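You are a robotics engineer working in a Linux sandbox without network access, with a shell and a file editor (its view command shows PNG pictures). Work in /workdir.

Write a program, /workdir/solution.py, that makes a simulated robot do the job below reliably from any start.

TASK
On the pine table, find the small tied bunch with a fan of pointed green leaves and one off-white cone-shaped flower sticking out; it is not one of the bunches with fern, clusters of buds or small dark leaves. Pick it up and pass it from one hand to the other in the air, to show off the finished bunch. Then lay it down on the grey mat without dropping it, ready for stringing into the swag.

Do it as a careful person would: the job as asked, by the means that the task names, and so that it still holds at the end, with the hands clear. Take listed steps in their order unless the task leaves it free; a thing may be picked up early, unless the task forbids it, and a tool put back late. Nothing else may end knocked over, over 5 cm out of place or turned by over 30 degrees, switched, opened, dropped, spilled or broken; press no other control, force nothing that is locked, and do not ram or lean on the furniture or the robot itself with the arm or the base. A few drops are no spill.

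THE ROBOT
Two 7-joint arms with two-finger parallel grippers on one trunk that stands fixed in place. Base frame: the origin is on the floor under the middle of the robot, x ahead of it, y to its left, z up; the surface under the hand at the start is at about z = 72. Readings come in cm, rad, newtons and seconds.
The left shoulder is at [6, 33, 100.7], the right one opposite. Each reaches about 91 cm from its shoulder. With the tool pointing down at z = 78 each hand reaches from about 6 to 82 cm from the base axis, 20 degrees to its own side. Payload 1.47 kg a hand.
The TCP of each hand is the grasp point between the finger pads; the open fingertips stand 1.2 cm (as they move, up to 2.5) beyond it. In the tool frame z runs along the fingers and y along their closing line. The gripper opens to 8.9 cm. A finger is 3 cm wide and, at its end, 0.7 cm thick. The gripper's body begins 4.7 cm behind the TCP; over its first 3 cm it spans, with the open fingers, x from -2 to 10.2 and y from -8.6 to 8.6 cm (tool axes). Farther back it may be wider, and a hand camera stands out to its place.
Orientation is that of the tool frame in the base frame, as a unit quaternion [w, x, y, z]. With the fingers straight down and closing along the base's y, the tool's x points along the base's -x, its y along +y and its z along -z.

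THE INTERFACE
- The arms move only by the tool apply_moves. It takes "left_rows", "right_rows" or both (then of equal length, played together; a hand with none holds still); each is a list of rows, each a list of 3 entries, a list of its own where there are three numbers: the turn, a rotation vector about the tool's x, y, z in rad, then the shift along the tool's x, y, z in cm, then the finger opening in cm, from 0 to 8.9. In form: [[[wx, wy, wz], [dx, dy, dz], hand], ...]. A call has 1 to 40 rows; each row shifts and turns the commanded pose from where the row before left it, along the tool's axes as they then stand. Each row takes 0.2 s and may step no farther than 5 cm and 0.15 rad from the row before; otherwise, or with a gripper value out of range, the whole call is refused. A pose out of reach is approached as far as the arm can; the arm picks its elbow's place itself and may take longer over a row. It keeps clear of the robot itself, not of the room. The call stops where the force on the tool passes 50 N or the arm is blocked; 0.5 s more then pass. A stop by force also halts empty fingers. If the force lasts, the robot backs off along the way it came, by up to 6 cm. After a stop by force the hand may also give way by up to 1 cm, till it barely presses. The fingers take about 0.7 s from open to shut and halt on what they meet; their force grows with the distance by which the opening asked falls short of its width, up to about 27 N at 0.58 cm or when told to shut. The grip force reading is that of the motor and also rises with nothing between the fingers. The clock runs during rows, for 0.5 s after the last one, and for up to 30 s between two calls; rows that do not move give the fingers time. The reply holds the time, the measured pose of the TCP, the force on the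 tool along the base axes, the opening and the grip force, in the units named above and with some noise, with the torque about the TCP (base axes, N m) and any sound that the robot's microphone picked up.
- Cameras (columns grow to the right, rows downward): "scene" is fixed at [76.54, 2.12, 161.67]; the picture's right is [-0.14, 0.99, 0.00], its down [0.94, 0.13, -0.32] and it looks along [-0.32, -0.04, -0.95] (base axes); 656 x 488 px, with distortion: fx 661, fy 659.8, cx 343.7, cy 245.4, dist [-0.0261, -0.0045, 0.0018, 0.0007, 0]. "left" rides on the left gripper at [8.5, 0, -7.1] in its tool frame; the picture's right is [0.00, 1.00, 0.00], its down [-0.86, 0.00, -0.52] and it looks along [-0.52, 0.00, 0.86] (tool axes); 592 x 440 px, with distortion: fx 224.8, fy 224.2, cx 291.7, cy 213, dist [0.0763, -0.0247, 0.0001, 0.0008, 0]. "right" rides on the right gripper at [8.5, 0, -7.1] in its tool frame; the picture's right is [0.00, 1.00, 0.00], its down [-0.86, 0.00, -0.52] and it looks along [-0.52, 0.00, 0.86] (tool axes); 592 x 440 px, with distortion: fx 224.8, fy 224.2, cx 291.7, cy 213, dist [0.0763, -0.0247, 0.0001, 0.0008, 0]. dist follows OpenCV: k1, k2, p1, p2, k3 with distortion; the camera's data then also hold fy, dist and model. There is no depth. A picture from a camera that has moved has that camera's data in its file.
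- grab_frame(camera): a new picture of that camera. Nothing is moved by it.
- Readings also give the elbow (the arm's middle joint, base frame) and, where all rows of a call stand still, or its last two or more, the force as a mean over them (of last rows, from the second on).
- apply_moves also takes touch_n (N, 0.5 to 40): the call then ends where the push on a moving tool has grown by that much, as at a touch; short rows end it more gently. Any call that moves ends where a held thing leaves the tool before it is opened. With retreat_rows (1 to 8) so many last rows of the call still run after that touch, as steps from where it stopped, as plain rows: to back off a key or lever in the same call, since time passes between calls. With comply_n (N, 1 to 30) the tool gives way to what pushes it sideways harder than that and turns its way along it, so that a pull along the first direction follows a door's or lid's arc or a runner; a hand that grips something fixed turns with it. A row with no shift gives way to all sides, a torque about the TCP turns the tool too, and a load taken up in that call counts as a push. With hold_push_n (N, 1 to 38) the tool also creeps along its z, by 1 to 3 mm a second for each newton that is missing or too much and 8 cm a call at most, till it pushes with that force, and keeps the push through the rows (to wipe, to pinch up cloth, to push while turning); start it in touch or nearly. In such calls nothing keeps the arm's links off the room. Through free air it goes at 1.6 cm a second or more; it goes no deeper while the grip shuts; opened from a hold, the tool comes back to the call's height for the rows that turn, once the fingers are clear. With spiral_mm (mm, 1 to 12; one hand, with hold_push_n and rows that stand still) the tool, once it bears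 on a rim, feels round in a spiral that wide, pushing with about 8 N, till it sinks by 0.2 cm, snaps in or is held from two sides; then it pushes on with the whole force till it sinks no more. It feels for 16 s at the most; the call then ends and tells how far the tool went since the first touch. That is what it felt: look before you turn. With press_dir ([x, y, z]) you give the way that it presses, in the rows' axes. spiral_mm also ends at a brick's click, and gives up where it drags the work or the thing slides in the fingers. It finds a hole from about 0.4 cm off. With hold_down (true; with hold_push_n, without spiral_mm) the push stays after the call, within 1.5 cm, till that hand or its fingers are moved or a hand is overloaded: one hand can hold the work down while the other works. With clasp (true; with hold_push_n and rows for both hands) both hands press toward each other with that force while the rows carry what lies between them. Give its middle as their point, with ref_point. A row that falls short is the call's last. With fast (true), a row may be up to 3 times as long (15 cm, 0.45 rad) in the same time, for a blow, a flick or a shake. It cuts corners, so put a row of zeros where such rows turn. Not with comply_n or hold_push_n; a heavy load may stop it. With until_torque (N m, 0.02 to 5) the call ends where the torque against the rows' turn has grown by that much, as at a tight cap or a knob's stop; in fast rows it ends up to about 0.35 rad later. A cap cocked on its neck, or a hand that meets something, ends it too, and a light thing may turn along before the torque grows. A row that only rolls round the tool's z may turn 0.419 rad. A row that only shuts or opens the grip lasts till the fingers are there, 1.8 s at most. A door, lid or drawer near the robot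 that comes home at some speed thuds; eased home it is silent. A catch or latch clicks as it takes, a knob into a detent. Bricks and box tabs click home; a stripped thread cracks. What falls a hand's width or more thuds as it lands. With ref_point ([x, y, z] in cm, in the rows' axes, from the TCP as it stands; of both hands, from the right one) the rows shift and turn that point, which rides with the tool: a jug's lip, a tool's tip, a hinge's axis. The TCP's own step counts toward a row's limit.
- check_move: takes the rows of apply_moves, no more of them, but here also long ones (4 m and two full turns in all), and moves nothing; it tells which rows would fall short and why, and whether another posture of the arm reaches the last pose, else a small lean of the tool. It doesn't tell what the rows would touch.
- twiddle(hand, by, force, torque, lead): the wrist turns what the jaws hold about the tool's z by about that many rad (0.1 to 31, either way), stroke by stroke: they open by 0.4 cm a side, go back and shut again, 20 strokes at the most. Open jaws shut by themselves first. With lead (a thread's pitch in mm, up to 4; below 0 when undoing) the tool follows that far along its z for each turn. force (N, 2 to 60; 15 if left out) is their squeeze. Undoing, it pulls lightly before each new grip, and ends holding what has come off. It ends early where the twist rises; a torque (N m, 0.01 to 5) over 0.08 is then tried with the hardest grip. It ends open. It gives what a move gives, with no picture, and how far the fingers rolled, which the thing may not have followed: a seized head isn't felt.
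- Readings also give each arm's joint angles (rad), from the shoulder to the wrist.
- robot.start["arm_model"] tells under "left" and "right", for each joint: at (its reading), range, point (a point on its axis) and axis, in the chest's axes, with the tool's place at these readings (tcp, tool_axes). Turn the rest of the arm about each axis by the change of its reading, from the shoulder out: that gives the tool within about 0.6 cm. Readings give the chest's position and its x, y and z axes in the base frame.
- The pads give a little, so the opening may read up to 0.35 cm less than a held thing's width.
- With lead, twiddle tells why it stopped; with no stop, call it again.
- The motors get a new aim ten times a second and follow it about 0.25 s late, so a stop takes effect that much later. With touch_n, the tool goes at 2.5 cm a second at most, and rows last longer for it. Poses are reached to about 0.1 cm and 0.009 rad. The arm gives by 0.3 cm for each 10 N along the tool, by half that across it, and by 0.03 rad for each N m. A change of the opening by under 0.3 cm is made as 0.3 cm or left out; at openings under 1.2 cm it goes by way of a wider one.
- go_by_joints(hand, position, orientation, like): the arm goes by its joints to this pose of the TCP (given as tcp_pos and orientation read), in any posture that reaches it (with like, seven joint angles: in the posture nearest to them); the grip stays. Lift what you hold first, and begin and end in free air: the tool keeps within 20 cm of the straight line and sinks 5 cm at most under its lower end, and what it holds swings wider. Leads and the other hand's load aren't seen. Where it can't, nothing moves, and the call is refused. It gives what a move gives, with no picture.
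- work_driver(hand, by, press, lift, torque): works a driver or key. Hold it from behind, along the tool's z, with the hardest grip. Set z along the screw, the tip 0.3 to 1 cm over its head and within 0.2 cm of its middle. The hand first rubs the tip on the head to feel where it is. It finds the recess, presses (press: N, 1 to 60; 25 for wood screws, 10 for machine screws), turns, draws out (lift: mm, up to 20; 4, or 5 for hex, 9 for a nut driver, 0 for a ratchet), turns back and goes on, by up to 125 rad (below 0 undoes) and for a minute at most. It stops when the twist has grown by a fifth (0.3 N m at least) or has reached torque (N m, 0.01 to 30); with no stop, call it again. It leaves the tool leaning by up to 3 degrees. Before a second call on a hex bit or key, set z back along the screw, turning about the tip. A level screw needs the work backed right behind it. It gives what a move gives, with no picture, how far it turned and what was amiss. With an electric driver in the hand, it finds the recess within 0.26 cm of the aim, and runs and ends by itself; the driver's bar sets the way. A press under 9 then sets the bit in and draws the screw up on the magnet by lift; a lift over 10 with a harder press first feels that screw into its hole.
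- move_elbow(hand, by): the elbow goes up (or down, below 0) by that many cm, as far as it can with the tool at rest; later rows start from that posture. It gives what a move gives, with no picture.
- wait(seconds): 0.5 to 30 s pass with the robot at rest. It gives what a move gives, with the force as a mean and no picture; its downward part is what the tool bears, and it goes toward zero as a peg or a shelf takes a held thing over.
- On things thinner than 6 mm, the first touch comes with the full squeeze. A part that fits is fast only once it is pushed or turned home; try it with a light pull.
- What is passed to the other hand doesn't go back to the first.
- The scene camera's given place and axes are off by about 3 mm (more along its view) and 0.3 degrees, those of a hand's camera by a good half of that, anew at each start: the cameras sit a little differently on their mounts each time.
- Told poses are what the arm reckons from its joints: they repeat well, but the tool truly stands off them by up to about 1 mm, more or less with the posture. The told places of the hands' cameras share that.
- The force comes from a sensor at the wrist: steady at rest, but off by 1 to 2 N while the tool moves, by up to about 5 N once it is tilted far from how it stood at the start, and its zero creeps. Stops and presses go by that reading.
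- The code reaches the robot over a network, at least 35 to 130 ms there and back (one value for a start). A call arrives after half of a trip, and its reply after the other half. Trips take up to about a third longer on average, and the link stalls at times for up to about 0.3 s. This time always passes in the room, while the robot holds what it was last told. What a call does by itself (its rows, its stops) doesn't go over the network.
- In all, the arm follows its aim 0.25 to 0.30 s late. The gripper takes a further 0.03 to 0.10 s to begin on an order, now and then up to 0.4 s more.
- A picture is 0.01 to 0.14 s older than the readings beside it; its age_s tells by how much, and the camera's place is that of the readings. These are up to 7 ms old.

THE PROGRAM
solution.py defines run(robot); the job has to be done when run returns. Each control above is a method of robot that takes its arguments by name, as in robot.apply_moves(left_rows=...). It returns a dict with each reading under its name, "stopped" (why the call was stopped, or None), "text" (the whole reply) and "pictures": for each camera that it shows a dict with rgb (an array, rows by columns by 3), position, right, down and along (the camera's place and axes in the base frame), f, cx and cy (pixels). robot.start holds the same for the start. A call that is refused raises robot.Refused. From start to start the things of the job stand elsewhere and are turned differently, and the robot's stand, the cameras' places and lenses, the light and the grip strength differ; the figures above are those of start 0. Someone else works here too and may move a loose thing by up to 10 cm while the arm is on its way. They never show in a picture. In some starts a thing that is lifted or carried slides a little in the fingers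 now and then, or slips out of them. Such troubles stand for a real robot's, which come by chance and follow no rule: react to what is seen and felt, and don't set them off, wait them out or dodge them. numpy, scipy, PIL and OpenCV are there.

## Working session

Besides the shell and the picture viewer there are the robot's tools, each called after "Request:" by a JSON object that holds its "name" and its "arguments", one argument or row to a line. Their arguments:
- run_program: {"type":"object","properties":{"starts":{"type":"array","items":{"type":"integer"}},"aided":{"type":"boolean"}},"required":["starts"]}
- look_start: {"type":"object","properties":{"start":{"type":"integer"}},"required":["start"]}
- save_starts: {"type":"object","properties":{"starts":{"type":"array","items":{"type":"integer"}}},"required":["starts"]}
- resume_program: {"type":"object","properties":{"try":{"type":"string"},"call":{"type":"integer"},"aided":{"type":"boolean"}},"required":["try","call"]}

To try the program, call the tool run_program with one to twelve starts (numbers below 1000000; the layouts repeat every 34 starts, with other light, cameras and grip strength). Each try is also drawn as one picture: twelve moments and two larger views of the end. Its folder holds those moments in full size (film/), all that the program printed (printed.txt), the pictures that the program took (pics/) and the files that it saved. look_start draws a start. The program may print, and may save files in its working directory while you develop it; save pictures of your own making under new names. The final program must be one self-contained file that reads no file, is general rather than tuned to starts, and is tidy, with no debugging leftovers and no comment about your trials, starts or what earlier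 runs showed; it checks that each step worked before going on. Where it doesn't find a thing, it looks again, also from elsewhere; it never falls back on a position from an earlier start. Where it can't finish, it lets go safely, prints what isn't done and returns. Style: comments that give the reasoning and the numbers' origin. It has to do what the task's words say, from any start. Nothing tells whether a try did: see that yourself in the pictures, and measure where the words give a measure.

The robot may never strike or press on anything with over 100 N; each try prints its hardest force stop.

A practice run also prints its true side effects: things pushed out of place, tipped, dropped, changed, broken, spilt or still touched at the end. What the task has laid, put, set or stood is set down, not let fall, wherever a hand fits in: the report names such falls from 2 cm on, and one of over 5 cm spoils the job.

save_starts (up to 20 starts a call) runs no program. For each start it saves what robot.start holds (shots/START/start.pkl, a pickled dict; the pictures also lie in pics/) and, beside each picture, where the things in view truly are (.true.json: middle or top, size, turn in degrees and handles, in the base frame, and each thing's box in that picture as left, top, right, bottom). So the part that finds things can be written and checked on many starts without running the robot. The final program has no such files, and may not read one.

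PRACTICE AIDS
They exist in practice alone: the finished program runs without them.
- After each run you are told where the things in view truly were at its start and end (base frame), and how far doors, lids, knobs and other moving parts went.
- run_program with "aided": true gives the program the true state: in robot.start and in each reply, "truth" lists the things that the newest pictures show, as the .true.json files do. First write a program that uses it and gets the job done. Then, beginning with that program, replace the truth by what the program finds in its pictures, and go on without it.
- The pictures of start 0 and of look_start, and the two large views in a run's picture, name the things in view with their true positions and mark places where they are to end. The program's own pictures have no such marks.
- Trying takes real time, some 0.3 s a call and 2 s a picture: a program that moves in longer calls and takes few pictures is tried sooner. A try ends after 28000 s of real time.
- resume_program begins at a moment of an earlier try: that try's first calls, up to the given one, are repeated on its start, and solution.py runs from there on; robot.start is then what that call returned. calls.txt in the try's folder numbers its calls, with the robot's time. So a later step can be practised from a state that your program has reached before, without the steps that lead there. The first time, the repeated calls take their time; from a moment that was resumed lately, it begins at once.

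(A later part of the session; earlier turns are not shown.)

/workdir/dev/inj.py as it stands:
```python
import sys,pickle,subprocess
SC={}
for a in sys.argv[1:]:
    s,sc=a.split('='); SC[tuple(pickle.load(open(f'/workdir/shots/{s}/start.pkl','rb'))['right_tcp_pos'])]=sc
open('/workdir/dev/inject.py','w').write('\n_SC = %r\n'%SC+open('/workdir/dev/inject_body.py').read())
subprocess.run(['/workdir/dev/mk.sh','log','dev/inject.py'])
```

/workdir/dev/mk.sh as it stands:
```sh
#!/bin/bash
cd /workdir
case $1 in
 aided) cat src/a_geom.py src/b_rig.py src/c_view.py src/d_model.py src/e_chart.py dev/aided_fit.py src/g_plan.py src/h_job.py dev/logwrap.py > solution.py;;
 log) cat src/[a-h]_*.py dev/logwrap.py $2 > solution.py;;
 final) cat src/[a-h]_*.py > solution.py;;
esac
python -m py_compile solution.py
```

```bash
cd /workdir && cat src/d_model.py src/e_chart.py src/f_fit.py
```

```text
FOLIAGE = np.array([
    (-12, 11, 0, 1.8), (41, -7, 3, 6.4), (52, -7, 2, 7.7), (64, -4, 3, 4.8), (73, -2, 4, 4.4), (82, 0, 3, 3.7),
    (89, 1, 3, 3.5), (41, -9, 16, 3.4), (55, -13, 7, 4.5), (55, -16, -5, 8.4), (60, -15, 9, 4.5), (66, -17, 8, 3.4),
    (69, -20, 8, 1.7), (72, -18, 8, 3.8), (76, -18, 7, 4.4), (83, -19, 7, 4.6), (89, -19, 9, 3.3),
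    (93, -20, 9, 3.3), (98, -20, 10, 3.8), (106, -21, 12, 7.2), (109, -21, 17, 7.4), (110, -19, 20, 3.2),
    (34, -15, 7, 6.1), (44, -17, 4, 8.7), (48, -17, 25, 1.8), (65, -31, 5, 4.3), (72, -33, 6, 3.5),
    (80, -36, 7, 3.3), (14, -8, 4, 4.7), (19, -10, 5, 5.3), (42, -28, 5, 11), (53, -28, 4, 6.2), (52, -34, 2, 10.8),
    (63, -35, -3, 4.3), (58, -43, 5, 7.4), (65, -47, 6, 5.1), (70, -50, 6, 3.7), (75, -52, 6, 2.2), (21, -16, 2, 8),
    (29, -22, 1, 8.6), (34, -32, 16, 2.1), (45, -46, 2, 11), (62, -68, 2, 4.6), (66, -72, 1, 3), (32, -40, 5, 11),
    (35, -50, 13, 3.2), (49, -57, 2, 9.1), (56, -64, 3, 6.6), (46, -74, -1, 9.3), (53, -82, 0, 4.3),
    (17, -25, 6, 5.1), (25, -33, 6, 10.9), (32, -46, 18, 1.5), (30, -52, 9, 10.3), (28, -62, 16, 1.5),
    (37, -63, 3, 10.8), (36, -69, 10, 1.5), (36, -79, 1, 11), (48, -88, -1, 7), (50, -98, 0, 3.1),
    (13, -32, 5, 5.8), (20, -44, 10, 5), (20, -53, 10, 6.3), (16, -62, -3, 9.2), (24, -67, 3, 10.2),
    (17, -74, 5, 4.6), (24, -81, 1, 7.2), (17, -83, 3, 3.4), (26, -91, -1, 6.8), (34, -91, 6, 3.9),
    (34, -96, 6, 2.6), (27, -100, 0, 4.8), (27, -107, 0, 2.8), (8, -29, 0, 5.5), (11, -44, -4, 10.6),
    (9, -56, 3, 8.1), (3, -67, 2, 4.4), (6, -71, -1, 4.5), (2, -75, -1, 3.9), (3, -36, -1, 6), (-1, -43, -1, 5.3),
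    (-2, -51, -2, 6.1), (-4, -59, -2, 4.6), (-5, -65, -3, 3.1),
]) / 10
KNOT = np.array([1.1, -0.5, 0.0])
RIM = np.array([(-1.5, 1.3, 0), (9.6, 0.3, 0), (15.2, -1.8, 0), (15.2, -2.8, 0), (5.7, -10.6, 0), (3.3, -11.4, 0), (0.6, -8.3, 0), (-0.5, -4.8, 0)])
MIDDLE = np.array([5.5, -3.3, 0.0])
FAN = np.array([3.8, -6.3, 0.5])
CONE = np.array([12.4, -2.3, 0.85])
ROOT = np.array([3.2, -3.0, 0.8])
LYING_Z = TABLE_Z + 0.5
MAT_HALF = np.array([10.0, 11.0])
MAT_Z = TABLE_Z + 0.7
MAT_RIM = np.array([(-1, -1, 0), (1, -1, 0), (1, 1, 0), (-1, 1, 0)]) * (*MAT_HALF, 0)


CELL = 0.5


def grid(x0, x1, y0, y1, cell, z=0.0):
    x, y = np.meshgrid(np.arange(x0, x1 + cell / 2, cell), np.arange(y0, y1 + cell / 2, cell))
    return np.stack([x, y, np.full_like(x, z)], -1)


def depth_in(polygon, points):
    polygon = np.ascontiguousarray(polygon[:, :2], np.float32)
    depths = [cv2.pointPolygonTest(polygon, (float(p[0]), float(p[1])), True) for p in np.reshape(points, (-1, 3))]
    return np.reshape(depths, np.shape(points)[:-1])


FOOTPRINT = grid(-3, 18, -13, 3, 1).reshape(-1, 3)
FOOTPRINT = FOOTPRINT[(depth_in(RIM, FOOTPRINT) > -1.5) | (np.linalg.norm(FOOTPRINT - CONE, axis=-1) < 4.5)]


def shared(mask):
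    return mask / np.sum(mask)


class Chart:
    def __init__(self, views, z):
        self.points = grid(0, 110, -90, 75, CELL, z)
        total = 0
        for view in views:
            rays = self.points - view.origin
            detail = view.focal[0] * np.abs(rays[..., 2]) / (rays ** 2).sum(-1)
            total = total + view.sample(self.points, range(5)) * np.minimum(1, detail / 5) ** 2
        self.layers = (total / np.maximum(total[SEEN], 0.1)).astype(np.float32)

    def match(self, stamp, angles, allowed=True):
        best, size = (-np.inf, None), stamp[SEEN].shape
        for angle in angles:
            turn = cv2.getRotationMatrix2D((size[0] // 2, size[1] // 2), -np.degrees(angle), 1)
            score = sum(cv2.filter2D(self.layers[i], -1, cv2.warpAffine(np.float32(weights), turn, size), borderType=cv2.BORDER_CONSTANT)
                        for i, weights in stamp.items())
            score = np.where(allowed, score, -1)
            at = np.unravel_index(score.argmax(), score.shape)
            if score[at] > best[0]:
                best = score[at], pose(self.points[at], angle * UP)
        return best


def find_mat(views):
    outside = (np.abs(grid(-18, 18, -18, 18, CELL)[..., :2]) - MAT_HALF).max(-1)
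    inner = shared((outside < -0.3) * np.where(outside > -2.5, 3.0, 1.0))
    ring = shared((outside > 0.3) & (outside < 2.5))
    stamp = {PALE: inner - ring, PINE: ring - inner, GREEN: 0.5 * (inner + ring), SEEN: -0.25 * (inner + ring)}
    score, mat = Chart(views, MAT_Z).match(stamp, np.radians(np.arange(0, 180, 5)))
    return mat, score / 1.5


class Table:
    def __init__(self, views, mat):
        chart = Chart(views, TABLE_Z)
        self.points = chart.points
        from_mat = np.linalg.norm(self.points - mat[:3, 3], axis=-1)
        pine = cv2.morphologyEx(np.uint8((chart.layers[PINE] > 0.7) & (from_mat < 70)), cv2.MORPH_OPEN, np.ones((5, 5)))
        by_mat = from_mat < 14
        labels = cv2.connectedComponents(pine | by_mat.astype(np.uint8))[1]
        top = np.zeros_like(pine)
        cv2.fillConvexPoly(top, cv2.convexHull(cv2.findNonZero(np.uint8(labels == labels[by_mat][0]) & pine)), 1)
        self.inside = CELL * (cv2.distanceTransform(top, cv2.DIST_L2, 5) - cv2.distanceTransform(1 - top, cv2.DIST_L2, 5))
        self.bare = (chart.layers[PINE] > 0.5) & (top > 0)

    def at(self, layer, points):
        cells = np.round((np.asarray(points)[..., :2] - self.points[0, 0, :2]) / CELL).astype(int)
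        cells = np.clip(cells, 0, np.array(layer.shape[::-1]) - 1)
        return layer[cells[..., 1], cells[..., 0]]

    def vacate(self, bunch):
        self.bare |= (depth_in(place(bunch, RIM), self.points) > -1.5) & (self.inside > 0)

    def clutter(self, bunch):
        under = place(bunch, FOOTPRINT)
        return np.mean(~self.at(self.bare, under)) if self.at(self.inside, under).min() > 1 else np.inf


def search_bunch(views, table):
    points = grid(-13, 13, -13, 13, CELL) + MIDDLE
    depth = (FOLIAGE[:, 3] - np.linalg.norm(points[..., None, :2] - FOLIAGE[:, :2], axis=-1)).max(-1)
    to_cone = np.linalg.norm(points - CONE - (0.9, 0, 0), axis=-1)
    leaves, cone = shared(depth > 0), shared(to_cone < 1.4)
    fan = shared((depth > 0) & (np.linalg.norm(points - FAN, axis=-1) < 4))
    ring = shared((depth < -0.6) & (depth > -2.5) & (to_cone > 2))
    stamp = {GREEN: 0.4 * leaves - 0.7 * ring, TEAL: 0.2 * fan, PALE: 0.2 * cone, PINE: 0.2 * ring - 0.1 * cone, SEEN: 0 * ring}
    chart, found = Chart(views, LYING_Z + 0.6), []
    for flip in (0, 1):
        score, spot = chart.match({i: w[::-1] if flip else w for i, w in stamp.items()}, np.radians(np.arange(0, 360, 10)), table.inside > -8)
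        found.append((score, raised(spot, -0.6) @ pose(turn=(flip * np.pi, 0, 0)) @ pose(-MIDDLE)))
    return found


def foliage(flower_bend=0.0, fan_bend=0.0):
    out = FOLIAGE[:, :2] - KNOT[:2]
    bend = np.where(np.arctan2(out[:, 1], out[:, 0]) > np.radians(-32), flower_bend, fan_bend)
    balls = FOLIAGE.copy()
    balls[:, 2] += np.linalg.norm(out, axis=1) * np.radians(bend) * (out[:, 0] > out[:, 1])
    return balls


class Patch:
    CELL, HALF = 0.15, 13.5

    def __init__(self, view, middle):
        self.origin, self.distance = view.origin, np.linalg.norm(middle - view.origin)
        along = unit(middle - view.origin)
        right = unit(np.cross(view.axes[1], along))
        self.axes = np.array([right, np.cross(along, right), along])
        points = middle + grid(-self.HALF, self.HALF, -self.HALF, self.HALF, self.CELL) @ self.axes
        self.green, self.seen = view.sample(points, [GREEN, SEEN])
        self.trust = 1 / (1 + (self.distance / 30) ** 2)

    def draw(self, bunch, balls):
        rays = (place(bunch, balls[:, :3]) - self.origin) @ self.axes.T
        scale = self.distance / np.maximum(rays[:, 2:], 2)
        discs = np.hstack([rays[:, :2] * scale + self.HALF, balls[:, 3:] * scale - 0.08]) * 16 / self.CELL
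        image = np.zeros(self.green.shape, np.uint8)
        for x, y, radius in np.round(discs).astype(int).tolist():
            cv2.circle(image, (x, y), max(radius, 1), 255, -1, cv2.LINE_AA, 4)
        return image / np.float32(255)

    def misfit(self, bunch, balls, blur):
        difference = cv2.resize((self.draw(bunch, balls) - self.green) * self.seen, None, fx=0.5, fy=0.5, interpolation=cv2.INTER_AREA)
        return cv2.GaussianBlur(difference, (0, 0), blur / self.CELL / 2).ravel()

    def overlap(self, bunch, balls):
        drawn = self.draw(bunch, balls)
        near = cv2.dilate(drawn, np.ones((11, 11))) * self.seen
        return np.array([(np.minimum(drawn, self.green) * near).sum(), (np.maximum(drawn, self.green) * near).sum(), 0.25 * drawn.sum()])


def fit(views, guess, balls, frame, slack):
    def posed(change):
        return frame @ pose(change[:3], change[3:]) @ inverse(frame) @ guess

    change, prior = np.zeros(6), np.diag(1 / np.square(slack))
    patches = [Patch(view, place(posed(change), MIDDLE)) for view in views]
    patches = [patch for patch in patches if patch.overlap(posed(change), balls) @ (0, 1, -1) > 0]
    if not patches:
        return guess, 0.0
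    nudges = np.diag([0.1, 0.1, 0.1, 0.015, 0.015, 0.015])
    for blur in (1.5, 1.5, 1.0, 1.0, 0.6, 0.6, 0.3, 0.3, 0.3):
        normal, pull = prior.copy(), prior @ change
        for patch in patches:
            misfit = patch.misfit(posed(change), balls, blur)
            slopes = np.array([(patch.misfit(posed(change + nudge), balls, blur) - misfit) / nudge.sum() for nudge in nudges])
            weights = patch.trust * 0.5 / blur / (1 + (misfit / 0.35) ** 2)
            normal += slopes * weights @ slopes.T
            pull += slopes @ (weights * misfit)
        change -= np.linalg.solve(normal, pull)
    common, either, least = sum(patch.trust * patch.overlap(posed(change), balls) for patch in patches)
    return posed(change), common / max(either, least)


def settle(views, guess, mat):
    middle = place(guess, MIDDLE)
    on_mat = depth_in(place(mat, MAT_RIM), middle) > -6
    give = 0.5 if on_mat or guess[2, 2] < 0 else 0.1
    return fit(views, guess, FOLIAGE, pose(middle), (4, 4, give, give / 8, give / 8, 0.4))


def find_bunch(views, table, mat):
    fits = []
    for score, guess in search_bunch(views, table):
        on_mat = depth_in(place(mat, MAT_RIM), place(guess, MIDDLE)) > 0
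        bunch, overlap = settle(views, raised(guess, on_mat * (MAT_Z - TABLE_Z)), mat)
        fits.append((score + overlap + 0.03 * np.sign(guess[2, 2]), bunch))
    merit, bunch = max(fits, key=lambda pair: pair[0])
    return bunch if merit > 1.38 else None


def fit_lying(views, guess, mat):
    bunch, overlap = settle(views, guess, mat)
    return bunch if overlap > 0.68 else None


def fit_held(views, guess, tool, hold):
    balls, pads = foliage(*hold.bends), tool @ pose((0, 0, 1.4))
    bunch, overlap = fit(views, guess, balls, pads, hold.slack)
    for pitch in (0.5, -0.5, 1.0, -1.0):
        if overlap < 0.65:
            swung = pads @ pose(turn=(0, pitch, 0)) @ inverse(pads) @ guess
            bunch, overlap = max((bunch, overlap), fit(views, swung, balls, pads, hold.slack), key=lambda pair: pair[1])
    return bunch if overlap > 0.55 else None
```

```bash
cd /workdir && cat src/g_plan.py
```

```text
Hold = collections.namedtuple("Hold", "site heading opening widths droop bends slack")
BY_FLOWER = Hold(CONE, np.radians(-3), 5.0, (1.9, 3.2), np.radians(3), (3.1, -2.2), (1, 0.3, 1, 0.12, 0.3, 0.12))
BY_TIE = Hold(np.array([-0.6, -0.15, 0.0]), np.radians(148), 4.0, (0.4, 2.7), 0, (-1.3, -2.2), (0.5, 0.5, 0.5, 0.2, 0.3, 0.2))
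GIVER_LEAN = 10
RECEIVER_LEAN = 13
TIE_DEPTH = 1.8
PASS_Z = LYING_Z + 11
Pick = collections.namedtuple("Pick", "hand lean roll")


def other(hand):
    return HANDS[1 - HANDS.index(hand)]


def side_of(hand):
    return 1 if hand == "left" else -1


def cheapest(options, strain):
    best, least = None, np.inf
    for cost, option in sorted(options, key=lambda pair: pair[0]):
        if cost >= least:
            break
        total = cost + strain(option)
        if total < least:
            best, least = option, total
    return best


def lying(bunch, middle, yaw):
    T = pose(turn=yaw * UP) @ pose(turn=(0 if bunch[2, 2] > 0 else np.pi, 0, 0))
    T[:3, 3] = middle - T[:3, :3] @ MIDDLE
    return T


def grasp(bunch, hold, lean, depth, roll=0):
    lean, roll = np.radians([lean, roll])
    out = bunch[:3, :3] @ (np.cos(hold.heading), np.sin(hold.heading), 0)
    down = -bunch[:3, 2] * np.sign(bunch[2, 2])
    site = np.eye(4)
    site[:3] = np.transpose([out, np.cross(down, out), down, place(bunch, hold.site)])
    slope, way = np.tan(max(abs(lean), 0.01)), 1 if lean >= 0 else -1
    covered = min(depth * (slope + 1 / slope), 2 * FINGER_HALF / np.cos(lean))
    corner = (way * (covered / 2 - depth * slope), 0, depth)
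    return site @ pose(turn=(roll, 0, 0)) @ pose(corner, (0, -lean, 0)) @ pose((-way * FINGER_HALF, 0, -TIP))


def table_grasp(bunch, pick):
    depth = place(bunch, CONE)[2] - TABLE_Z - 0.3 - 2.5 * np.sin(np.radians(abs(pick.roll)))
    return grasp(bunch, BY_FLOWER, pick.lean, np.clip(depth, 0.3, 1.6), pick.roll)


def pick_strain(arms, bunch, pick):
    tool = table_grasp(bunch, pick)
    strain = arms[pick.hand].posture(tool)[0]
    return strain if np.isinf(strain) else max(strain, arms[pick.hand].posture(raised(tool, 12))[0])


def choose_pick(arms, bunch, hands, middle_y, failed):
    options = []
    for hand in hands:
        across = 0.3 * ramp(-side_of(hand) * (bunch[1, 3] - middle_y), -15, 15) + 2 * ramp(-side_of(hand) * place(bunch, CONE)[1], 15, 35)
        for lean, roll in itertools.product((GIVER_LEAN, 18, 3, -10, -20, -30, -42), (0, 10, -10)):
            cost = abs(lean - GIVER_LEAN) / 40 + abs(roll) / 25 + (lean < 0)
            options.append((cost + across, Pick(hand, lean, roll)))

    def strain(pick):
        return pick_strain(arms, bunch, pick) + sum(0.3 + 2 * (abs(miss.lean - pick.lean) < 15) for miss in failed if miss.hand == pick.hand)

    return cheapest(options, strain)


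def choose_rest(arms, bunch, pick, table, mat):
    middle, held = place(bunch, MIDDLE), inverse(table_grasp(bunch, pick)) @ bunch
    options = []
    for shift, turn in itertools.product(grid(-27, 27, -27, 27, 3).reshape(-1, 3), np.radians(np.arange(-120, 121, 20))):
        rest = lying(bunch, middle + shift, yaw_of(bunch) + turn)
        if depth_in(place(mat, MAT_RIM), rest[:3, 3]) < -3:
            options.append((np.linalg.norm(shift) / 25 + abs(turn) / 4 + 30 * table.clutter(rest), rest))
    regrip = Pick(pick.hand, GIVER_LEAN, 0)
    return cheapest(options, lambda rest: 2 * pick_strain(arms, rest, regrip) + 0.3 * arms[pick.hand].posture(raised(rest @ inverse(held), 3))[0])


def fingertip_on(bunch, arm, lean):
    spot = place(bunch, ROOT)
    away = np.arctan2(*(spot - arm.shoulder)[1::-1])
    return pose(spot, away * UP) @ pose(turn=(np.pi, 0, 0)) @ pose(turn=(0, np.radians(lean), 0)) @ pose((FINGER_HALF, 0, -TIP))


def choose_pull(arms, bunch, hands, table):
    options = []
    for shift in grid(-24, 0, -18, 18, 3).reshape(-1, 3):
        cost = np.linalg.norm(shift) / 25 + 30 * max(table.clutter(pose(share * shift) @ bunch) for share in (0.5, 0.75, 1))
        options += [(cost + lean / 50, (hand, lean, shift)) for hand in hands for lean in (30, 42, 54) if np.linalg.norm(shift) > 5]

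    def strain(option):
        hand, lean, shift = option
        reach = arms[hand].posture(raised(fingertip_on(bunch, arms[hand], lean), 5))[0]
        if np.isinf(reach):
            return reach
        return reach + min(5, *(pick_strain(arms, pose(shift) @ bunch, Pick(hand, lean, 0)) + (lean < 0) for lean in (GIVER_LEAN, -30)))

    return cheapest(options, strain)


def receiver_poses(bunch):
    take = grasp(bunch, BY_TIE, RECEIVER_LEAN, TIE_DEPTH)
    return take, raised(take @ pose((7, 0, 0)), 15), [raised(take @ pose((0, aside, 0)), 11) for aside in (6, -6)]


def choose_meeting(arms, giver, held, start, table, mat, failed):
    options = []
    for spot, turn in itertools.product(grid(36, 68, -20, 20, 4, PASS_Z).reshape(-1, 3), np.radians([0, 15, -15, 30, -30])):
        way = np.linalg.norm(spot - place(start, MIDDLE)) + np.linalg.norm(spot - mat[:3, 3])
        cost = 3 * ramp(table.at(table.inside, spot), 20, 0) ** 2 + way / 100 + abs(turn) + abs(spot[1]) / 60
        cost += sum(2 * ramp(np.linalg.norm(spot - place(miss, MIDDLE)), 12, 4) for miss in failed)
        toward = np.pi / 2 * side_of(giver) - np.arctan2(*(CONE - BY_TIE.site)[1::-1]) * np.sign(start[2, 2])
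        options.append((cost, lying(start, spot, toward + turn)))

    def strain(bunch):
        take, entry, lookouts = receiver_poses(bunch)
        giving = arms[giver].posture(bunch @ inverse(held))[0]
        return giving if np.isinf(giving) else giving + sum(arms[other(giver)].posture(tool)[0] for tool in [take, entry] + lookouts)

    return cheapest(options, strain)


def choose_berth(arm, held, now, mat, failed):
    options = []
    for yaw in np.radians(np.arange(0, 360, 10)):
        level = lying(now, (0, 0, 0), yaw)
        rim = place(level, RIM)[:, :2]
        shifts = grid(-5, 5, -5, 5, 0.25).reshape(-1, 3)
        room = (MAT_HALF - np.abs(rim + shifts[:, None, :2])).min(-1)
        merit = np.minimum(room.min(1), 2.0) + 0.3 * room[:, 0]
        berth = mat @ pose(shifts[merit.argmax()]) @ level
        berth[:3, :3] = pose(turn=0.07 * np.cross(UP, unit(level[:3, :3] @ MIDDLE)) @ mat[:3, :3].T)[:3, :3] @ berth[:3, :3]
        spurned = sum(3 * (apart(berth, miss)[1] < 0.5) for miss in failed)
        options.append((3.5 - merit.max() + abs(wrap(yaw_of(berth) - yaw_of(now))) / 2 + spurned, berth))
    return cheapest(options, lambda berth: max(arm.posture(raised(berth @ inverse(held), up))[0] for up in (0, 10)))


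def carry_paths(arm, start, joints, goal, pivot):
    def staged(tool, near, far):
        out = (place(tool, pivot) - arm.shoulder) * (1, 1, 0)
        reach, height = np.linalg.norm(out), max(place(start, pivot)[2], place(goal, pivot)[2])
        return pose(out * (np.clip(reach, near, far) / reach - 1) + (height - place(tool, pivot)[2]) * UP) @ tool

    for (near, far), long_way in itertools.product(((0, 99), (30, 66), (36, 58), (42, 50)), (False, True)):
        first, last = staged(start, near, far), staged(goal, near, far)
        path = sweep(start, first, 3.2, 0.13) + sweep(first, last, 3.2, 0.13, pivot, long_way) + sweep(last, goal, 3.2, 0.13)
        postures = [arm.solve(step, 0) for step in path[1::2]]
        if all(q is not None and q[3] > 0.35 for q in postures):
            rolls = np.abs(np.unwrap([q[6] for q in [joints] + postures]))
            if rolls[-1] < 3.4 and rolls.max() < max(2.9, rolls[1], rolls[-1]) + 0.2:
                yield path


def clearance(point, shoulder, places):
    gaps = []
    for end in places:
        along = end[:2] - shoulder[:2]
        t = np.clip((point[:2] - shoulder[:2]) @ along / (along @ along), 0, 1)
        gaps.append(np.linalg.norm(point[:2] - shoulder[:2] - t * along))
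    return min(gaps)


def choose_lookout(arms, hand, places, target):
    options = []
    for bearing, radius in itertools.product(np.radians(np.arange(0, 130, 15)), (38, 48)):
        spot = arms[hand].shoulder + (radius * np.cos(bearing), side_of(hand) * radius * np.sin(bearing), 3)
        away = np.arctan2(*(spot - target)[1::-1])
        crowding = 6 * ramp(clearance(spot, arms[other(hand)].shoulder, places), 42, 22) ** 2
        for turn in (0, 0.5, -0.5, 1.0, -1.0):
            options.append((crowding + bearing / 2 + abs(turn) / 2, pose(spot, away * UP) @ pose(turn=(0, 0.6, 0)) @ pose(turn=turn * UP) @ pose(turn=(np.pi, 0, 0))))
    return cheapest(options, lambda tool: arms[hand].posture(tool)[0])
```

```bash
cd /workdir && cat src/h_job.py; cat dev/logwrap.py dev/inject_body.py dev/tr.sh
```

```text
CAMERAS = ("scene", "left", "right")


class Job:
    def __init__(self, robot):
        self.rig = Rig(robot)
        self.hands = HANDS
        self.passed = self.laid = False
        self.holder = self.hold = self.held = self.taken = self.width = self.left_at = None
        self.mat = self.table = self.vacated = None
        self.failed_picks, self.failed_meetings = [], []

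    def do(self):
        rig = self.rig
        views = [View(rig.robot.start["pictures"][camera], rig.solids(camera)) for camera in CAMERAS]
        for _ in range(10):
            try:
                bunch = self.locate(views)
                if self.laid and self.lies_on_mat(bunch):
                    return
                self.laid = False
                pick = self.pick_up(bunch)
                if pick is None:
                    self.pull_nearer(self.left_at)
                elif pick.lean < 0 and not self.passed:
                    self.bring_nearer(pick)
                else:
                    if not self.passed:
                        self.pass_over()
                    self.lay_down()
            except Retry as trouble:
                print("Trying again:", trouble)
                self.let_go()
            views = self.look_round()
        raise Unfinished("too many tries failed")

    def look_round(self):
        return [self.rig.look(camera) for camera in CAMERAS]

    def more_views(self, views):
        yield views
        for spot in ((25, 62), (52, 22), (62, 45), (70, 12), (32, 12)):
            for hand in HANDS:
                tool = pose((spot[0], side_of(hand) * max(spot[1], 20), 106)) @ pose(turn=(0, np.pi, 0))
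                self.rig.grip(hand, OPEN)
                self.rig.swing(hand, tool)
            views = views[-6:] + self.look_round()
            yield views

    def locate(self, views):
        for views in self.more_views(views):
            mat, score = find_mat(views)
            if score < 0.6:
                continue
            self.mat = mat
            self.table = self.table or Table(views, mat)
            bunch = find_bunch(views, self.table, mat)
            if bunch is None and self.left_at is not None:
                bunch = fit_lying(views, self.left_at, mat)
            if bunch is not None:
                return bunch
        raise Unfinished("the mat isn't to be seen" if self.mat is None else "the bunch isn't to be seen on the table")

    def lies_on_mat(self, bunch):
        return depth_in(place(self.mat, MAT_RIM), place(bunch, RIM)).min() > -0.5

    def stand_aside(self, hand, places, always=False):
        rig = self.rig
        if always or clearance(rig.tool(hand)[:3, 3], rig.arms[other(hand)].shoulder, places) < 36:
            rig.asked[hand] = OPEN
            self.travel(hand, choose_lookout(rig.arms, hand, places, self.mat[:3, 3]))

    def travel(self, hand, goal):
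        rig = self.rig
        if not rig.swing(hand, goal):
            rig.move(hand, raised(rig.tool(hand), max(0, 100 - rig.tool(hand)[2, 3])))
            path = sweep(rig.tool(hand), goal, 3.0, 0.12)
            if not rig.swing(hand, goal) and rig.reaches(hand, path):
                rig.follow(hand, path)
        return rig.is_at(hand, goal, 2)

    def pick_up(self, bunch):
        rig, pick = self.rig, None
        for _ in range(4):
            last, pick = pick, choose_pick(rig.arms, bunch, self.hands, self.mat[1, 3], self.failed_picks)
            if pick is None:
                self.left_at = bunch
                return None
            hand = pick.hand
            if last and last.hand != hand or not last:
                self.stand_aside(other(hand), [bunch[:3, 3], place(bunch, CONE), place(bunch, MIDDLE) * (1, 0, 1), self.mat[:3, 3] * (1, 0, 1)])
            rig.grip(hand, OPEN)
            if not self.travel(hand, raised(table_grasp(bunch, pick), 12)):
                self.failed_picks.append(pick)
                continue
            views = [rig.look(hand)]
            planned, bunch = bunch, fit_lying(views, bunch, self.mat)
            if bunch is None:
                bunch = self.locate(views + [rig.look("scene"), rig.look(other(hand))])
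                continue
            if moved(planned, bunch) > 3 or np.isinf(pick_strain(rig.arms, bunch, pick)):
                continue
            rig.move(hand, raised(table_grasp(bunch, pick), 5))
            planned, bunch = bunch, fit_lying([rig.look(hand)], bunch, self.mat)
            if bunch is None or moved(planned, bunch) > 1.5:
                raise Retry("the bunch has been moved")
            self.take(pick, bunch)
            return pick
        raise Retry("the bunch couldn't be fixed in the pictures")

    def take(self, pick, bunch):
        rig, hand = self.rig, pick.hand
        tool = table_grasp(bunch, pick)
        rig.asked[hand] = BY_FLOWER.opening
        rig.move(hand, raised(tool, 3.5), 0.7)
        if rig.move(hand, tool, 0.4, touch_n=3):
            rig.move(hand, raised(rig.tool(hand), 0.25))
        if apart(rig.tool(hand), tool)[0] > 1.3:
            self.failed_picks.append(pick)
            raise Retry("the fingers didn't get down beside the flower")
        self.close_on(hand, BY_FLOWER, bunch)
        self.laid, self.vacated = False, bunch
        self.check_hold(rig.move(hand, raised(rig.tool(hand), 4), 1.0))

    def pull_nearer(self, bunch):
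        rig = self.rig
        self.table.vacate(bunch)
        pull = choose_pull(rig.arms, bunch, self.hands, self.table)
        if pull is None:
            raise Unfinished("the bunch is out of reach")
        hand, lean, shift = pull
        self.stand_aside(other(hand), [bunch[:3, 3], bunch[:3, 3] + shift])
        rig.grip(hand, OPEN)
        if not self.travel(hand, fingertip_on(raised(bunch, 3), rig.arms[hand], lean) @ pose((0, 0, -10))):
            raise Retry(f"the {hand} hand didn't get to the bunch")
        planned, bunch = bunch, fit_lying([rig.look(hand)], bunch, self.mat)
        if bunch is None or moved(planned, bunch) > 3:
            raise Retry("the bunch has been moved")
        tool = fingertip_on(bunch, rig.arms[hand], lean)
        rig.grip(hand, 1.5)
        rig.move(hand, raised(tool, 3))
        if not rig.move(hand, raised(tool, -1.5), 0.3, touch_n=3):
            raise Retry("the fingertips didn't meet the bunch")
        rig.move(hand, pose(shift) @ rig.tool(hand), 1.0)
        rig.move(hand, raised(rig.tool(hand), 3), 1.0)
        self.left_at, rig.asked[hand] = pose(shift) @ bunch, OPEN
        rig.move(hand, raised(rig.tool(hand), 9))

    def close_on(self, hand, hold, bunch):
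        width = self.rig.grip(hand, 0)
        if not hold.widths[0] < width < hold.widths[1]:
            self.rig.grip(hand, hold.opening)
            raise Retry(f"the {hand} fingers closed to {width} cm, which isn't the part aimed at")
        self.holder, self.hold, self.width = hand, hold, width
        self.held = self.taken = inverse(self.rig.tool(hand)) @ bunch @ pose(turn=(0, hold.droop * np.sign(bunch[2, 2]), 0))

    def bunch(self):
        return self.rig.tool(self.holder) @ self.held

    def check_hold(self, stopped=None):
        if self.rig.opening(self.holder) < 0.25 or "left the tool" in (stopped or ""):
            self.holder = None
            raise Retry("the bunch slipped out of the fingers")
        if stopped:
            raise Retry(stopped)

    def carry(self, goal):
        rig, hand = self.rig, self.holder
        tool = goal @ inverse(self.held)
        for path in carry_paths(rig.arms[hand], rig.tool(hand), rig.readings[hand + "_joint angles"], tool, place(self.held, MIDDLE)):
            if rig.reaches(hand, path):
                self.check_hold(rig.follow(hand, path))
                break
        if not rig.is_at(hand, tool):
            self.check_hold(rig.move(hand, raised(rig.tool(hand), max(0, PASS_Z - self.bunch()[2, 3]))))
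            arrived = rig.swing(hand, raised(tool, max(0, PASS_Z - goal[2, 3])))
            self.check_hold(rig.move(hand, tool) if arrived else None)
        return rig.is_at(hand, tool)

    def bring_nearer(self, pick):
        self.table.vacate(self.vacated)
        rest = choose_rest(self.rig.arms, self.vacated, pick, self.table, self.mat)
        if rest is None or not self.carry(raised(rest, self.bunch()[2, 3] - self.vacated[2, 3])):
            self.failed_picks.append(pick)
            raise Retry("no free place was reached where the bunch can be taken by its flower")
        self.hands = (pick.hand,)
        self.set_down()

    def pass_over(self):
        rig, giver, receiver = self.rig, self.holder, other(self.holder)
        for attempt in range(6):
            meeting = choose_meeting(rig.arms, giver, self.held, self.bunch(), self.table, self.mat, self.failed_meetings)
            if meeting is None:
                raise Retry("held like this, the bunch can't be offered to the other hand")
            if attempt == 0 or moved(self.bunch(), meeting) > 2:
                self.stand_aside(receiver, [meeting[:3, 3], place(meeting, CONE)], always=attempt > 0)
                if not self.carry(meeting):
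                    self.failed_meetings.append(meeting)
                    continue
            if self.receive(receiver, meeting):
                break
        else:
            raise Retry("the other hand got no hold of the tie")
        rig.grip(giver, 3.4)
        rig.grip(giver, 5.5)
        self.check_hold()
        self.passed, self.hands = True, (receiver,)
        rig.move(giver, rig.tool(giver) @ pose((3, 0, -4)), 1.5)
        rig.move(giver, raised(rig.tool(giver) @ pose((6, 0, 0)), 5))
        self.check_hold()

    def receive(self, hand, meeting):
        rig, views = self.rig, []
        take, entry, lookouts = receiver_poses(self.bunch())
        rig.grip(hand, OPEN)
        if apart(rig.tool(hand), take)[0] > 18 and not self.travel(hand, entry):
            self.failed_meetings.append(meeting)
            return False
        for lookout in lookouts:
            self.check_hold(rig.move(hand, lookout))
            views.append(rig.look(hand))
        if not self.measure_held(views) or moved(self.bunch(), meeting) > 3:
            return False
        planned = self.bunch()
        rig.move(hand, receiver_poses(planned)[0] @ pose((0, 0, -5)))
        views.append(rig.look(hand))
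        if not self.measure_held(views[-1:]) or moved(planned, self.bunch()) > 1.2:
            return False
        self.measure_held(views)
        tie = BY_TIE.site
        excess = place(self.bunch(), tie)[2] - place(rig.tool(self.holder) @ self.taken, tie)[2]
        bunch = raised(self.bunch(), -np.clip(excess, 0.1, 0.6))
        tool = receiver_poses(bunch)[0]
        rig.asked[hand] = BY_TIE.opening
        beyond = pose(1.3 * unit(tool[:3, 0] * (1, 1, 0))) @ tool
        rig.move(hand, beyond @ pose((0, 0, -3.5)), 0.5)
        stopped = rig.move(hand, beyond, 0.5, touch_n=3) or rig.move(hand, tool, 0.4, touch_n=3)
        self.check_hold()
        try:
            if not stopped and rig.is_at(hand, tool, 0.3):
                self.close_on(hand, BY_TIE, bunch)
                return True
        except Retry as trouble:
            print("Trying again:", trouble)
        rig.move(hand, rig.tool(hand) @ pose((0, 0, -6)), 1.5)
        return False

    def measure_held(self, views):
        tool = self.rig.tool(self.holder)
        bunch = fit_held(views, self.bunch(), tool, self.hold)
        if bunch is not None:
            self.held = inverse(tool) @ bunch
        return bunch is not None

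    def lay_down(self):
        rig, hand = self.rig, self.holder
        self.stand_aside(other(hand), [self.mat[:3, 3], rig.tool(hand)[:3, 3], self.mat[:3, 3] * (1, 0, 1)], always=True)
        failed = []
        for _ in range(6):
            self.check_hold()
            views = self.look_round()
            self.measure_held(views)
            mat, score = find_mat(views)
            if score > 0.5:
                self.mat = mat
            berth = choose_berth(rig.arms[hand], self.held, self.bunch(), self.mat, failed)
            if berth is None:
                raise Unfinished("the mat is out of reach")
            hover = raised(berth, 5)
            arrived = moved(self.bunch(), hover) < 1.5
            if not self.carry(hover):
                failed.append(berth)
            elif arrived:
                break
        self.set_down()
        self.laid = True
        self.stand_aside(hand, [self.mat[:3, 3] * (1, 0, 1)], always=True)

    def set_down(self):
        rig, hand = self.rig, self.holder
        tips = place(rig.tool(hand), box((-FINGER_HALF, -2, TIP), (FINGER_HALF, 2, TIP)))
        lowest = min(tips[:, 2].min(), place(self.bunch(), RIM)[:, 2].min() - 0.5)
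        floor = raised(rig.tool(hand), TABLE_Z - 0.6 - tips[:, 2].min())
        self.check_hold(rig.move(hand, raised(rig.tool(hand), min(0, MAT_Z + 1.2 - lowest)), 1.2))
        touch = np.inf
        for _ in range(4):
            rig.move(hand, floor, 0.2, touch_n=1.5)
            self.check_hold()
            last, touch = touch, rig.tool(hand)[2, 3]
            rig.move(hand, raised(rig.tool(hand), 0.25))
            if abs(last - touch) < 0.25:
                break
        bunch = self.bunch()
        self.holder, self.left_at = None, lying(bunch, (*place(bunch, MIDDLE)[:2], LYING_Z), yaw_of(bunch))
        rig.grip(hand, self.width + 1.2)
        rig.move(hand, raised(rig.tool(hand), 3), 0.7)
        rig.asked[hand] = OPEN
        rig.move(hand, raised(rig.tool(hand), 9))

    def let_go(self):
        rig = self.rig
        if self.holder and not self.passed:
            with contextlib.suppress(Retry):
                self.check_hold()
                self.carry(raised(self.vacated, 5))
        if self.holder:
            with contextlib.suppress(Retry):
                self.set_down()
        for hand in HANDS:
            height = 92 - rig.tool(hand)[2, 3]
            if height > 0:
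                rig.move(hand, raised(rig.tool(hand), height), 2)
            rig.grip(hand, OPEN)


def moved(a, b):
    return np.linalg.norm(place(a, RIM) - place(b, RIM), axis=-1).max()


def run(robot):
    job = Job(robot)
    try:
        job.do()
        print("Done: the bunch was passed from hand to hand and lies on the mat.")
    except (Unfinished, robot.Refused) as reason:
        job.let_go()
        print("Not done:", reason)


# ---------------- development logging (not part of the final program) ----------------
import pickle, traceback
np.set_printoptions(precision=2, suppress=True, linewidth=200)
_T, _LOG, _AX = {}, [], {'white hop spray': [-0.195, -0.974, -0.02], 'willow leaf spray': [-0.849, -0.534, -0.02], 'main spray': [-0.82, -0.576, -0.02]}
_F = open('trace.txt', 'w'); _print = print
def print(*a):
    _print(*a, file=_F, flush=True)
    if str(a[0]).startswith(('Not done', 'Trying')): _print(*a)
_NOW = {}
def _note(rep):
    tr = rep.get('truth')
    if tr is None: return
    _NOW.clear()
    for t in tr: _T[t['name']] = t; _NOW[t['name']] = t
def _true():
    if 'white hop bunch' not in _NOW: return None
    A, W = [], []
    for k, v in _AX.items():
        u = _NOW.get(k + ' of the white hop bunch')
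        if u and 'axis' in u: A.append(unit(v)); W.append(unit(u['axis']))
    if len(A) < 2 or 'white hop spray of the white hop bunch' not in _NOW: return None
    T = np.eye(4); T[:3, :3] = Rotation.align_vectors(W, A)[0].as_matrix(); T[:3, 3] = _NOW['white hop bunch']['centre']
    return T
_fit0, _Q = fit, []
def fit(*a):
    r = _fit0(*a); _Q.append(round(float(r[1]), 2)); return r
def _watch(f):
    def g(*a):
        _Q.clear(); r = f(*a); B = _true(); line = '     %s n=%d q=%s ' % (f.__name__, len(a[0]), _Q)
        if r is None: line += 'FIT none'
        elif B is not None:
            e = lambda P: (place(r, P) - place(B, P)) @ B[:3, :3]
            line += 'tie %s cone %s rot %s' % (e(BY_TIE.site), e(CONE), np.degrees(turn_of(inverse(B) @ r)).round(0))
            if moved(r, B) > 1.2: line += ' FIT off'
        print(line); return r
    return g
find_bunch, fit_lying, fit_held = _watch(find_bunch), _watch(fit_lying), _watch(fit_held)
def _show(D):
    return 'd%s rpy%s' % (D[:3, 3], Rotation.from_matrix(D[:3, :3]).as_euler('xyz', degrees=True).round(0))
class _Spy:
    def __init__(s, robot): s._r = robot; s.start = robot.start; s.Refused = robot.Refused; s.job = None; s.n = 0; s.last = None; s.mat = None; _note(robot.start)
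    def __getattr__(s, name):
        f = getattr(s._r, name)
        def call(**kw):
            try: rep = f(**kw)
            except s.Refused as e:
                print('   REFUSED', name, e); raise
            s.n += 1; _note(rep); B = _true(); j = s.job
            who = '/'.join(fr.name for fr in traceback.extract_stack() if fr.filename.endswith('solution.py') and fr.name not in ('run', 'do', 'call', '<listcomp>', 'follow', '_run0'))
            if name == 'grab_frame':
                p = dict(rep['pictures'][kw['camera']]); p.pop('rgb')
                _LOG.append(dict(n=s.n, cam=kw['camera'], pic=p, who=who, readings={k: v for k, v in j.rig.readings.items() if k.startswith(('left_', 'right_'))}, true=B, holder=j.holder, held=j.held,
                                 mat=_T.get('silicone glue mat'), now=[_T.get(k + ' of the white hop bunch', {}).get('now') for k in _AX]))
            elif name == 'check_move':
                if 'every row' not in rep['text']: print('   check', rep['text'][:200])
            else:
                hand = kw.get('hand') or ('left' if 'left_rows' in kw else 'right')
                line = '%3d %5.1f %s %-34s %s op %.2f/%.2f' % (s.n, rep['time'], hand[0], who, np.array(rep[hand + '_tcp_pos']), rep['left_opening'], rep['right_opening'])
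                if B is not None:
                    if j.holder:
                        w, x, y, z = rep[j.holder + '_orientation']; G = pose(rep[j.holder + '_tcp_pos'], Rotation.from_quat([x, y, z, w]).as_rotvec())
                        H = inverse(G) @ B
                        if s.last is not None and s.last[0] == j.holder and moved(s.last[1], H) > 0.45: line += ' SLID ' + _show(inverse(s.last[1]) @ H)
                        s.last = (j.holder, H)
                    else:
                        if s.last is not None and s.last[0] is None and moved(s.last[1], B) > 0.45: line += ' MOVED ' + _show(inverse(s.last[1]) @ B)
                        s.last = (None, B)
                    m = _T.get('silicone glue mat')
                    if m:
                        if s.mat is not None and np.linalg.norm(np.subtract(m['centre'], s.mat)) > 0.35: line += ' MAT %s' % np.subtract(m['centre'], s.mat)
                        s.mat = m['centre']
                now = [_NOW.get(k + ' of the white hop bunch', {}).get('now') for k in _AX]
                if rep.get('truth') and None not in now and (min(now) < -2.9 or max(now) > 2.6): line += ' BENT %s' % now
                if 'pull' in who: line += ' F%s' % np.array(rep[hand + '_wrist_force'])
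                if rep['stopped']: line += ' STOP ' + rep['stopped'].split('): ')[-1][:50]
                print(line)
            return rep
        return call
_run0, _init0 = run, Job.__init__
def _init(self, robot):
    robot.job = self; _init0(self, robot)
Job.__init__ = _init
def run(robot):
    try: _run0(_Spy(robot))
    finally: pickle.dump(dict(log=_LOG, start={k: v for k, v in robot.start.items() if k != 'pictures'}), open('log.pkl', 'wb'))
_S = {}
_call0 = _Spy.__getattr__
def _stack(): return [fr.name for fr in traceback.extract_stack()]
def _getattr(s, name):
    f = _call0(s, name)
    def call(**kw):
        sc = _S.setdefault('sc', _SC.get(tuple(s.start['right_tcp_pos']), '')); st = _stack()
        if name == 'apply_moves' and not _S.get('done'):
            k = [k for k in kw if k.endswith('rows')][0]; rows = kw[k]
            if (sc == 'drop_carry' and 'pass_over' in st and 'carry' in st) or (sc == 'drop_after' and 'lay_down' in st and 'carry' in st):
                _S['done'] = 1; print('INJECT', sc); n = len(rows) // 2
                return f(**{k: rows[:n] + [[[0, 0, 0], [0, 0, 0], 6.0]] * 4 + [[[0, 0, 0], [0, 0, 0], 0.0]] * 5})
        if name == 'go_by_joints' and sc == 'drop_pass' and 'lay_down' in st and not _S.get('done'):
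            _S['done'] = 1; print('INJECT', sc)
            _call0(s, 'apply_moves')(**{s.job.holder + '_rows': [[[0, 0, 0], [0, 0, 0], 6.0]] * 4 + [[[0, 0, 0], [0, 0, 0], 0.0]] * 5})
        return f(**kw)
    return call
_Spy.__getattr__ = _getattr
_take0, _fb0, _rp0, _close0, _po0 = Job.take, find_bunch, receiver_poses, Job.close_on, Job.pass_over
def _take(self, pick, bunch):
    if _S['sc'] == 'pivot' and not _S.get('done') and pick.lean >= 0:
        _S['done'] = 1; print('INJECT pivot'); _take0(self, pick._replace(lean=pick.lean + 22), bunch)
        self.held = self.taken = inverse(table_grasp(bunch, pick)) @ bunch
    elif _S['sc'] == 'flip' and not _S.get('done'):
        _S['done'] = 1; print('INJECT flip'); _take0(self, pick, bunch); rig = self.rig; h = pick.hand
        B = self.bunch(); rig.move(h, raised(rig.tool(h), 14)); B = self.bunch(); c = place(B, CONE)
        for sgn in (-1, 1):
            goal = pose(c) @ pose(turn=sgn * 1.9 * unit(B[:3, 3] - c)) @ pose(-c) @ rig.tool(h); path = sweep(rig.tool(h), goal, 3, 0.12)
            if rig.reaches(h, path): break
        t0 = rig.tool(h); rig.follow(h, path); rig.grip(h, OPEN); rig.move(h, raised(rig.tool(h), 5)); rig.move(h, raised(t0, 5)); rig.grip(h, 0); self.check_hold()
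    else: _take0(self, pick, bunch)
Job.take = _take
def _po(self):
    global RECEIVER_LEAN
    if _S['sc'] == 'pivot2' and not _S.get('done'):
        _S['done'] = 1; print('INJECT pivot2'); RECEIVER_LEAN = 33; _po0(self); RECEIVER_LEAN = 13
        B = self.bunch(); self.held = inverse(receiver_poses(B)[0]) @ B; h = self.holder
        self.rig.move(h, B @ inverse(self.held))
    else: _po0(self)
Job.pass_over = _po
def find_bunch(views, table, mat):
    r = _fb0(views, table, mat)
    if _S.get('first') is None:
        _S['first'] = 1
        if _FIRST[0] == 'moved': print('INJECT moved'); r = pose(place(r, MIDDLE) + (-6, 7, 0), (0, 0, yaw_of(r) + 0.6)) @ pose(-MIDDLE)
    return r
_FIRST = ['']; _run1 = run
def run(robot):
    _FIRST[0] = _SC.get(tuple(robot.start['right_tcp_pos']), ''); _run1(robot)
_cp0 = choose_pick
def choose_pick(*a):
    if _FIRST[0] == 'pull' and not _S.get('pulled'): _S['pulled'] = 1; print('INJECT pull'); return None
    return _cp0(*a)
#!/bin/bash
# noteworthy lines of the traces of run $1
for d in $(ls -d /workdir/runs/$1_start* | sort -V); do echo "== $(basename $d) $(tail -1 $d/trace.txt | cut -c1-40)"; grep -E "SLID|BENT|INJECT|MOVED|MAT|Trying|Not done|REFUSED|check|carry/swing|STOP|FIT|bring_nearer/carry" $d/trace.txt | grep -vE "set_down/move.*STOP the force on the tool changed" | cut -c1-190; done
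```

```bash
cd /workdir && python dev/inj.py 18=pull 8=pull 10=pull 0=drop_carry 4=flip && echo ok
```

```text
ok
```

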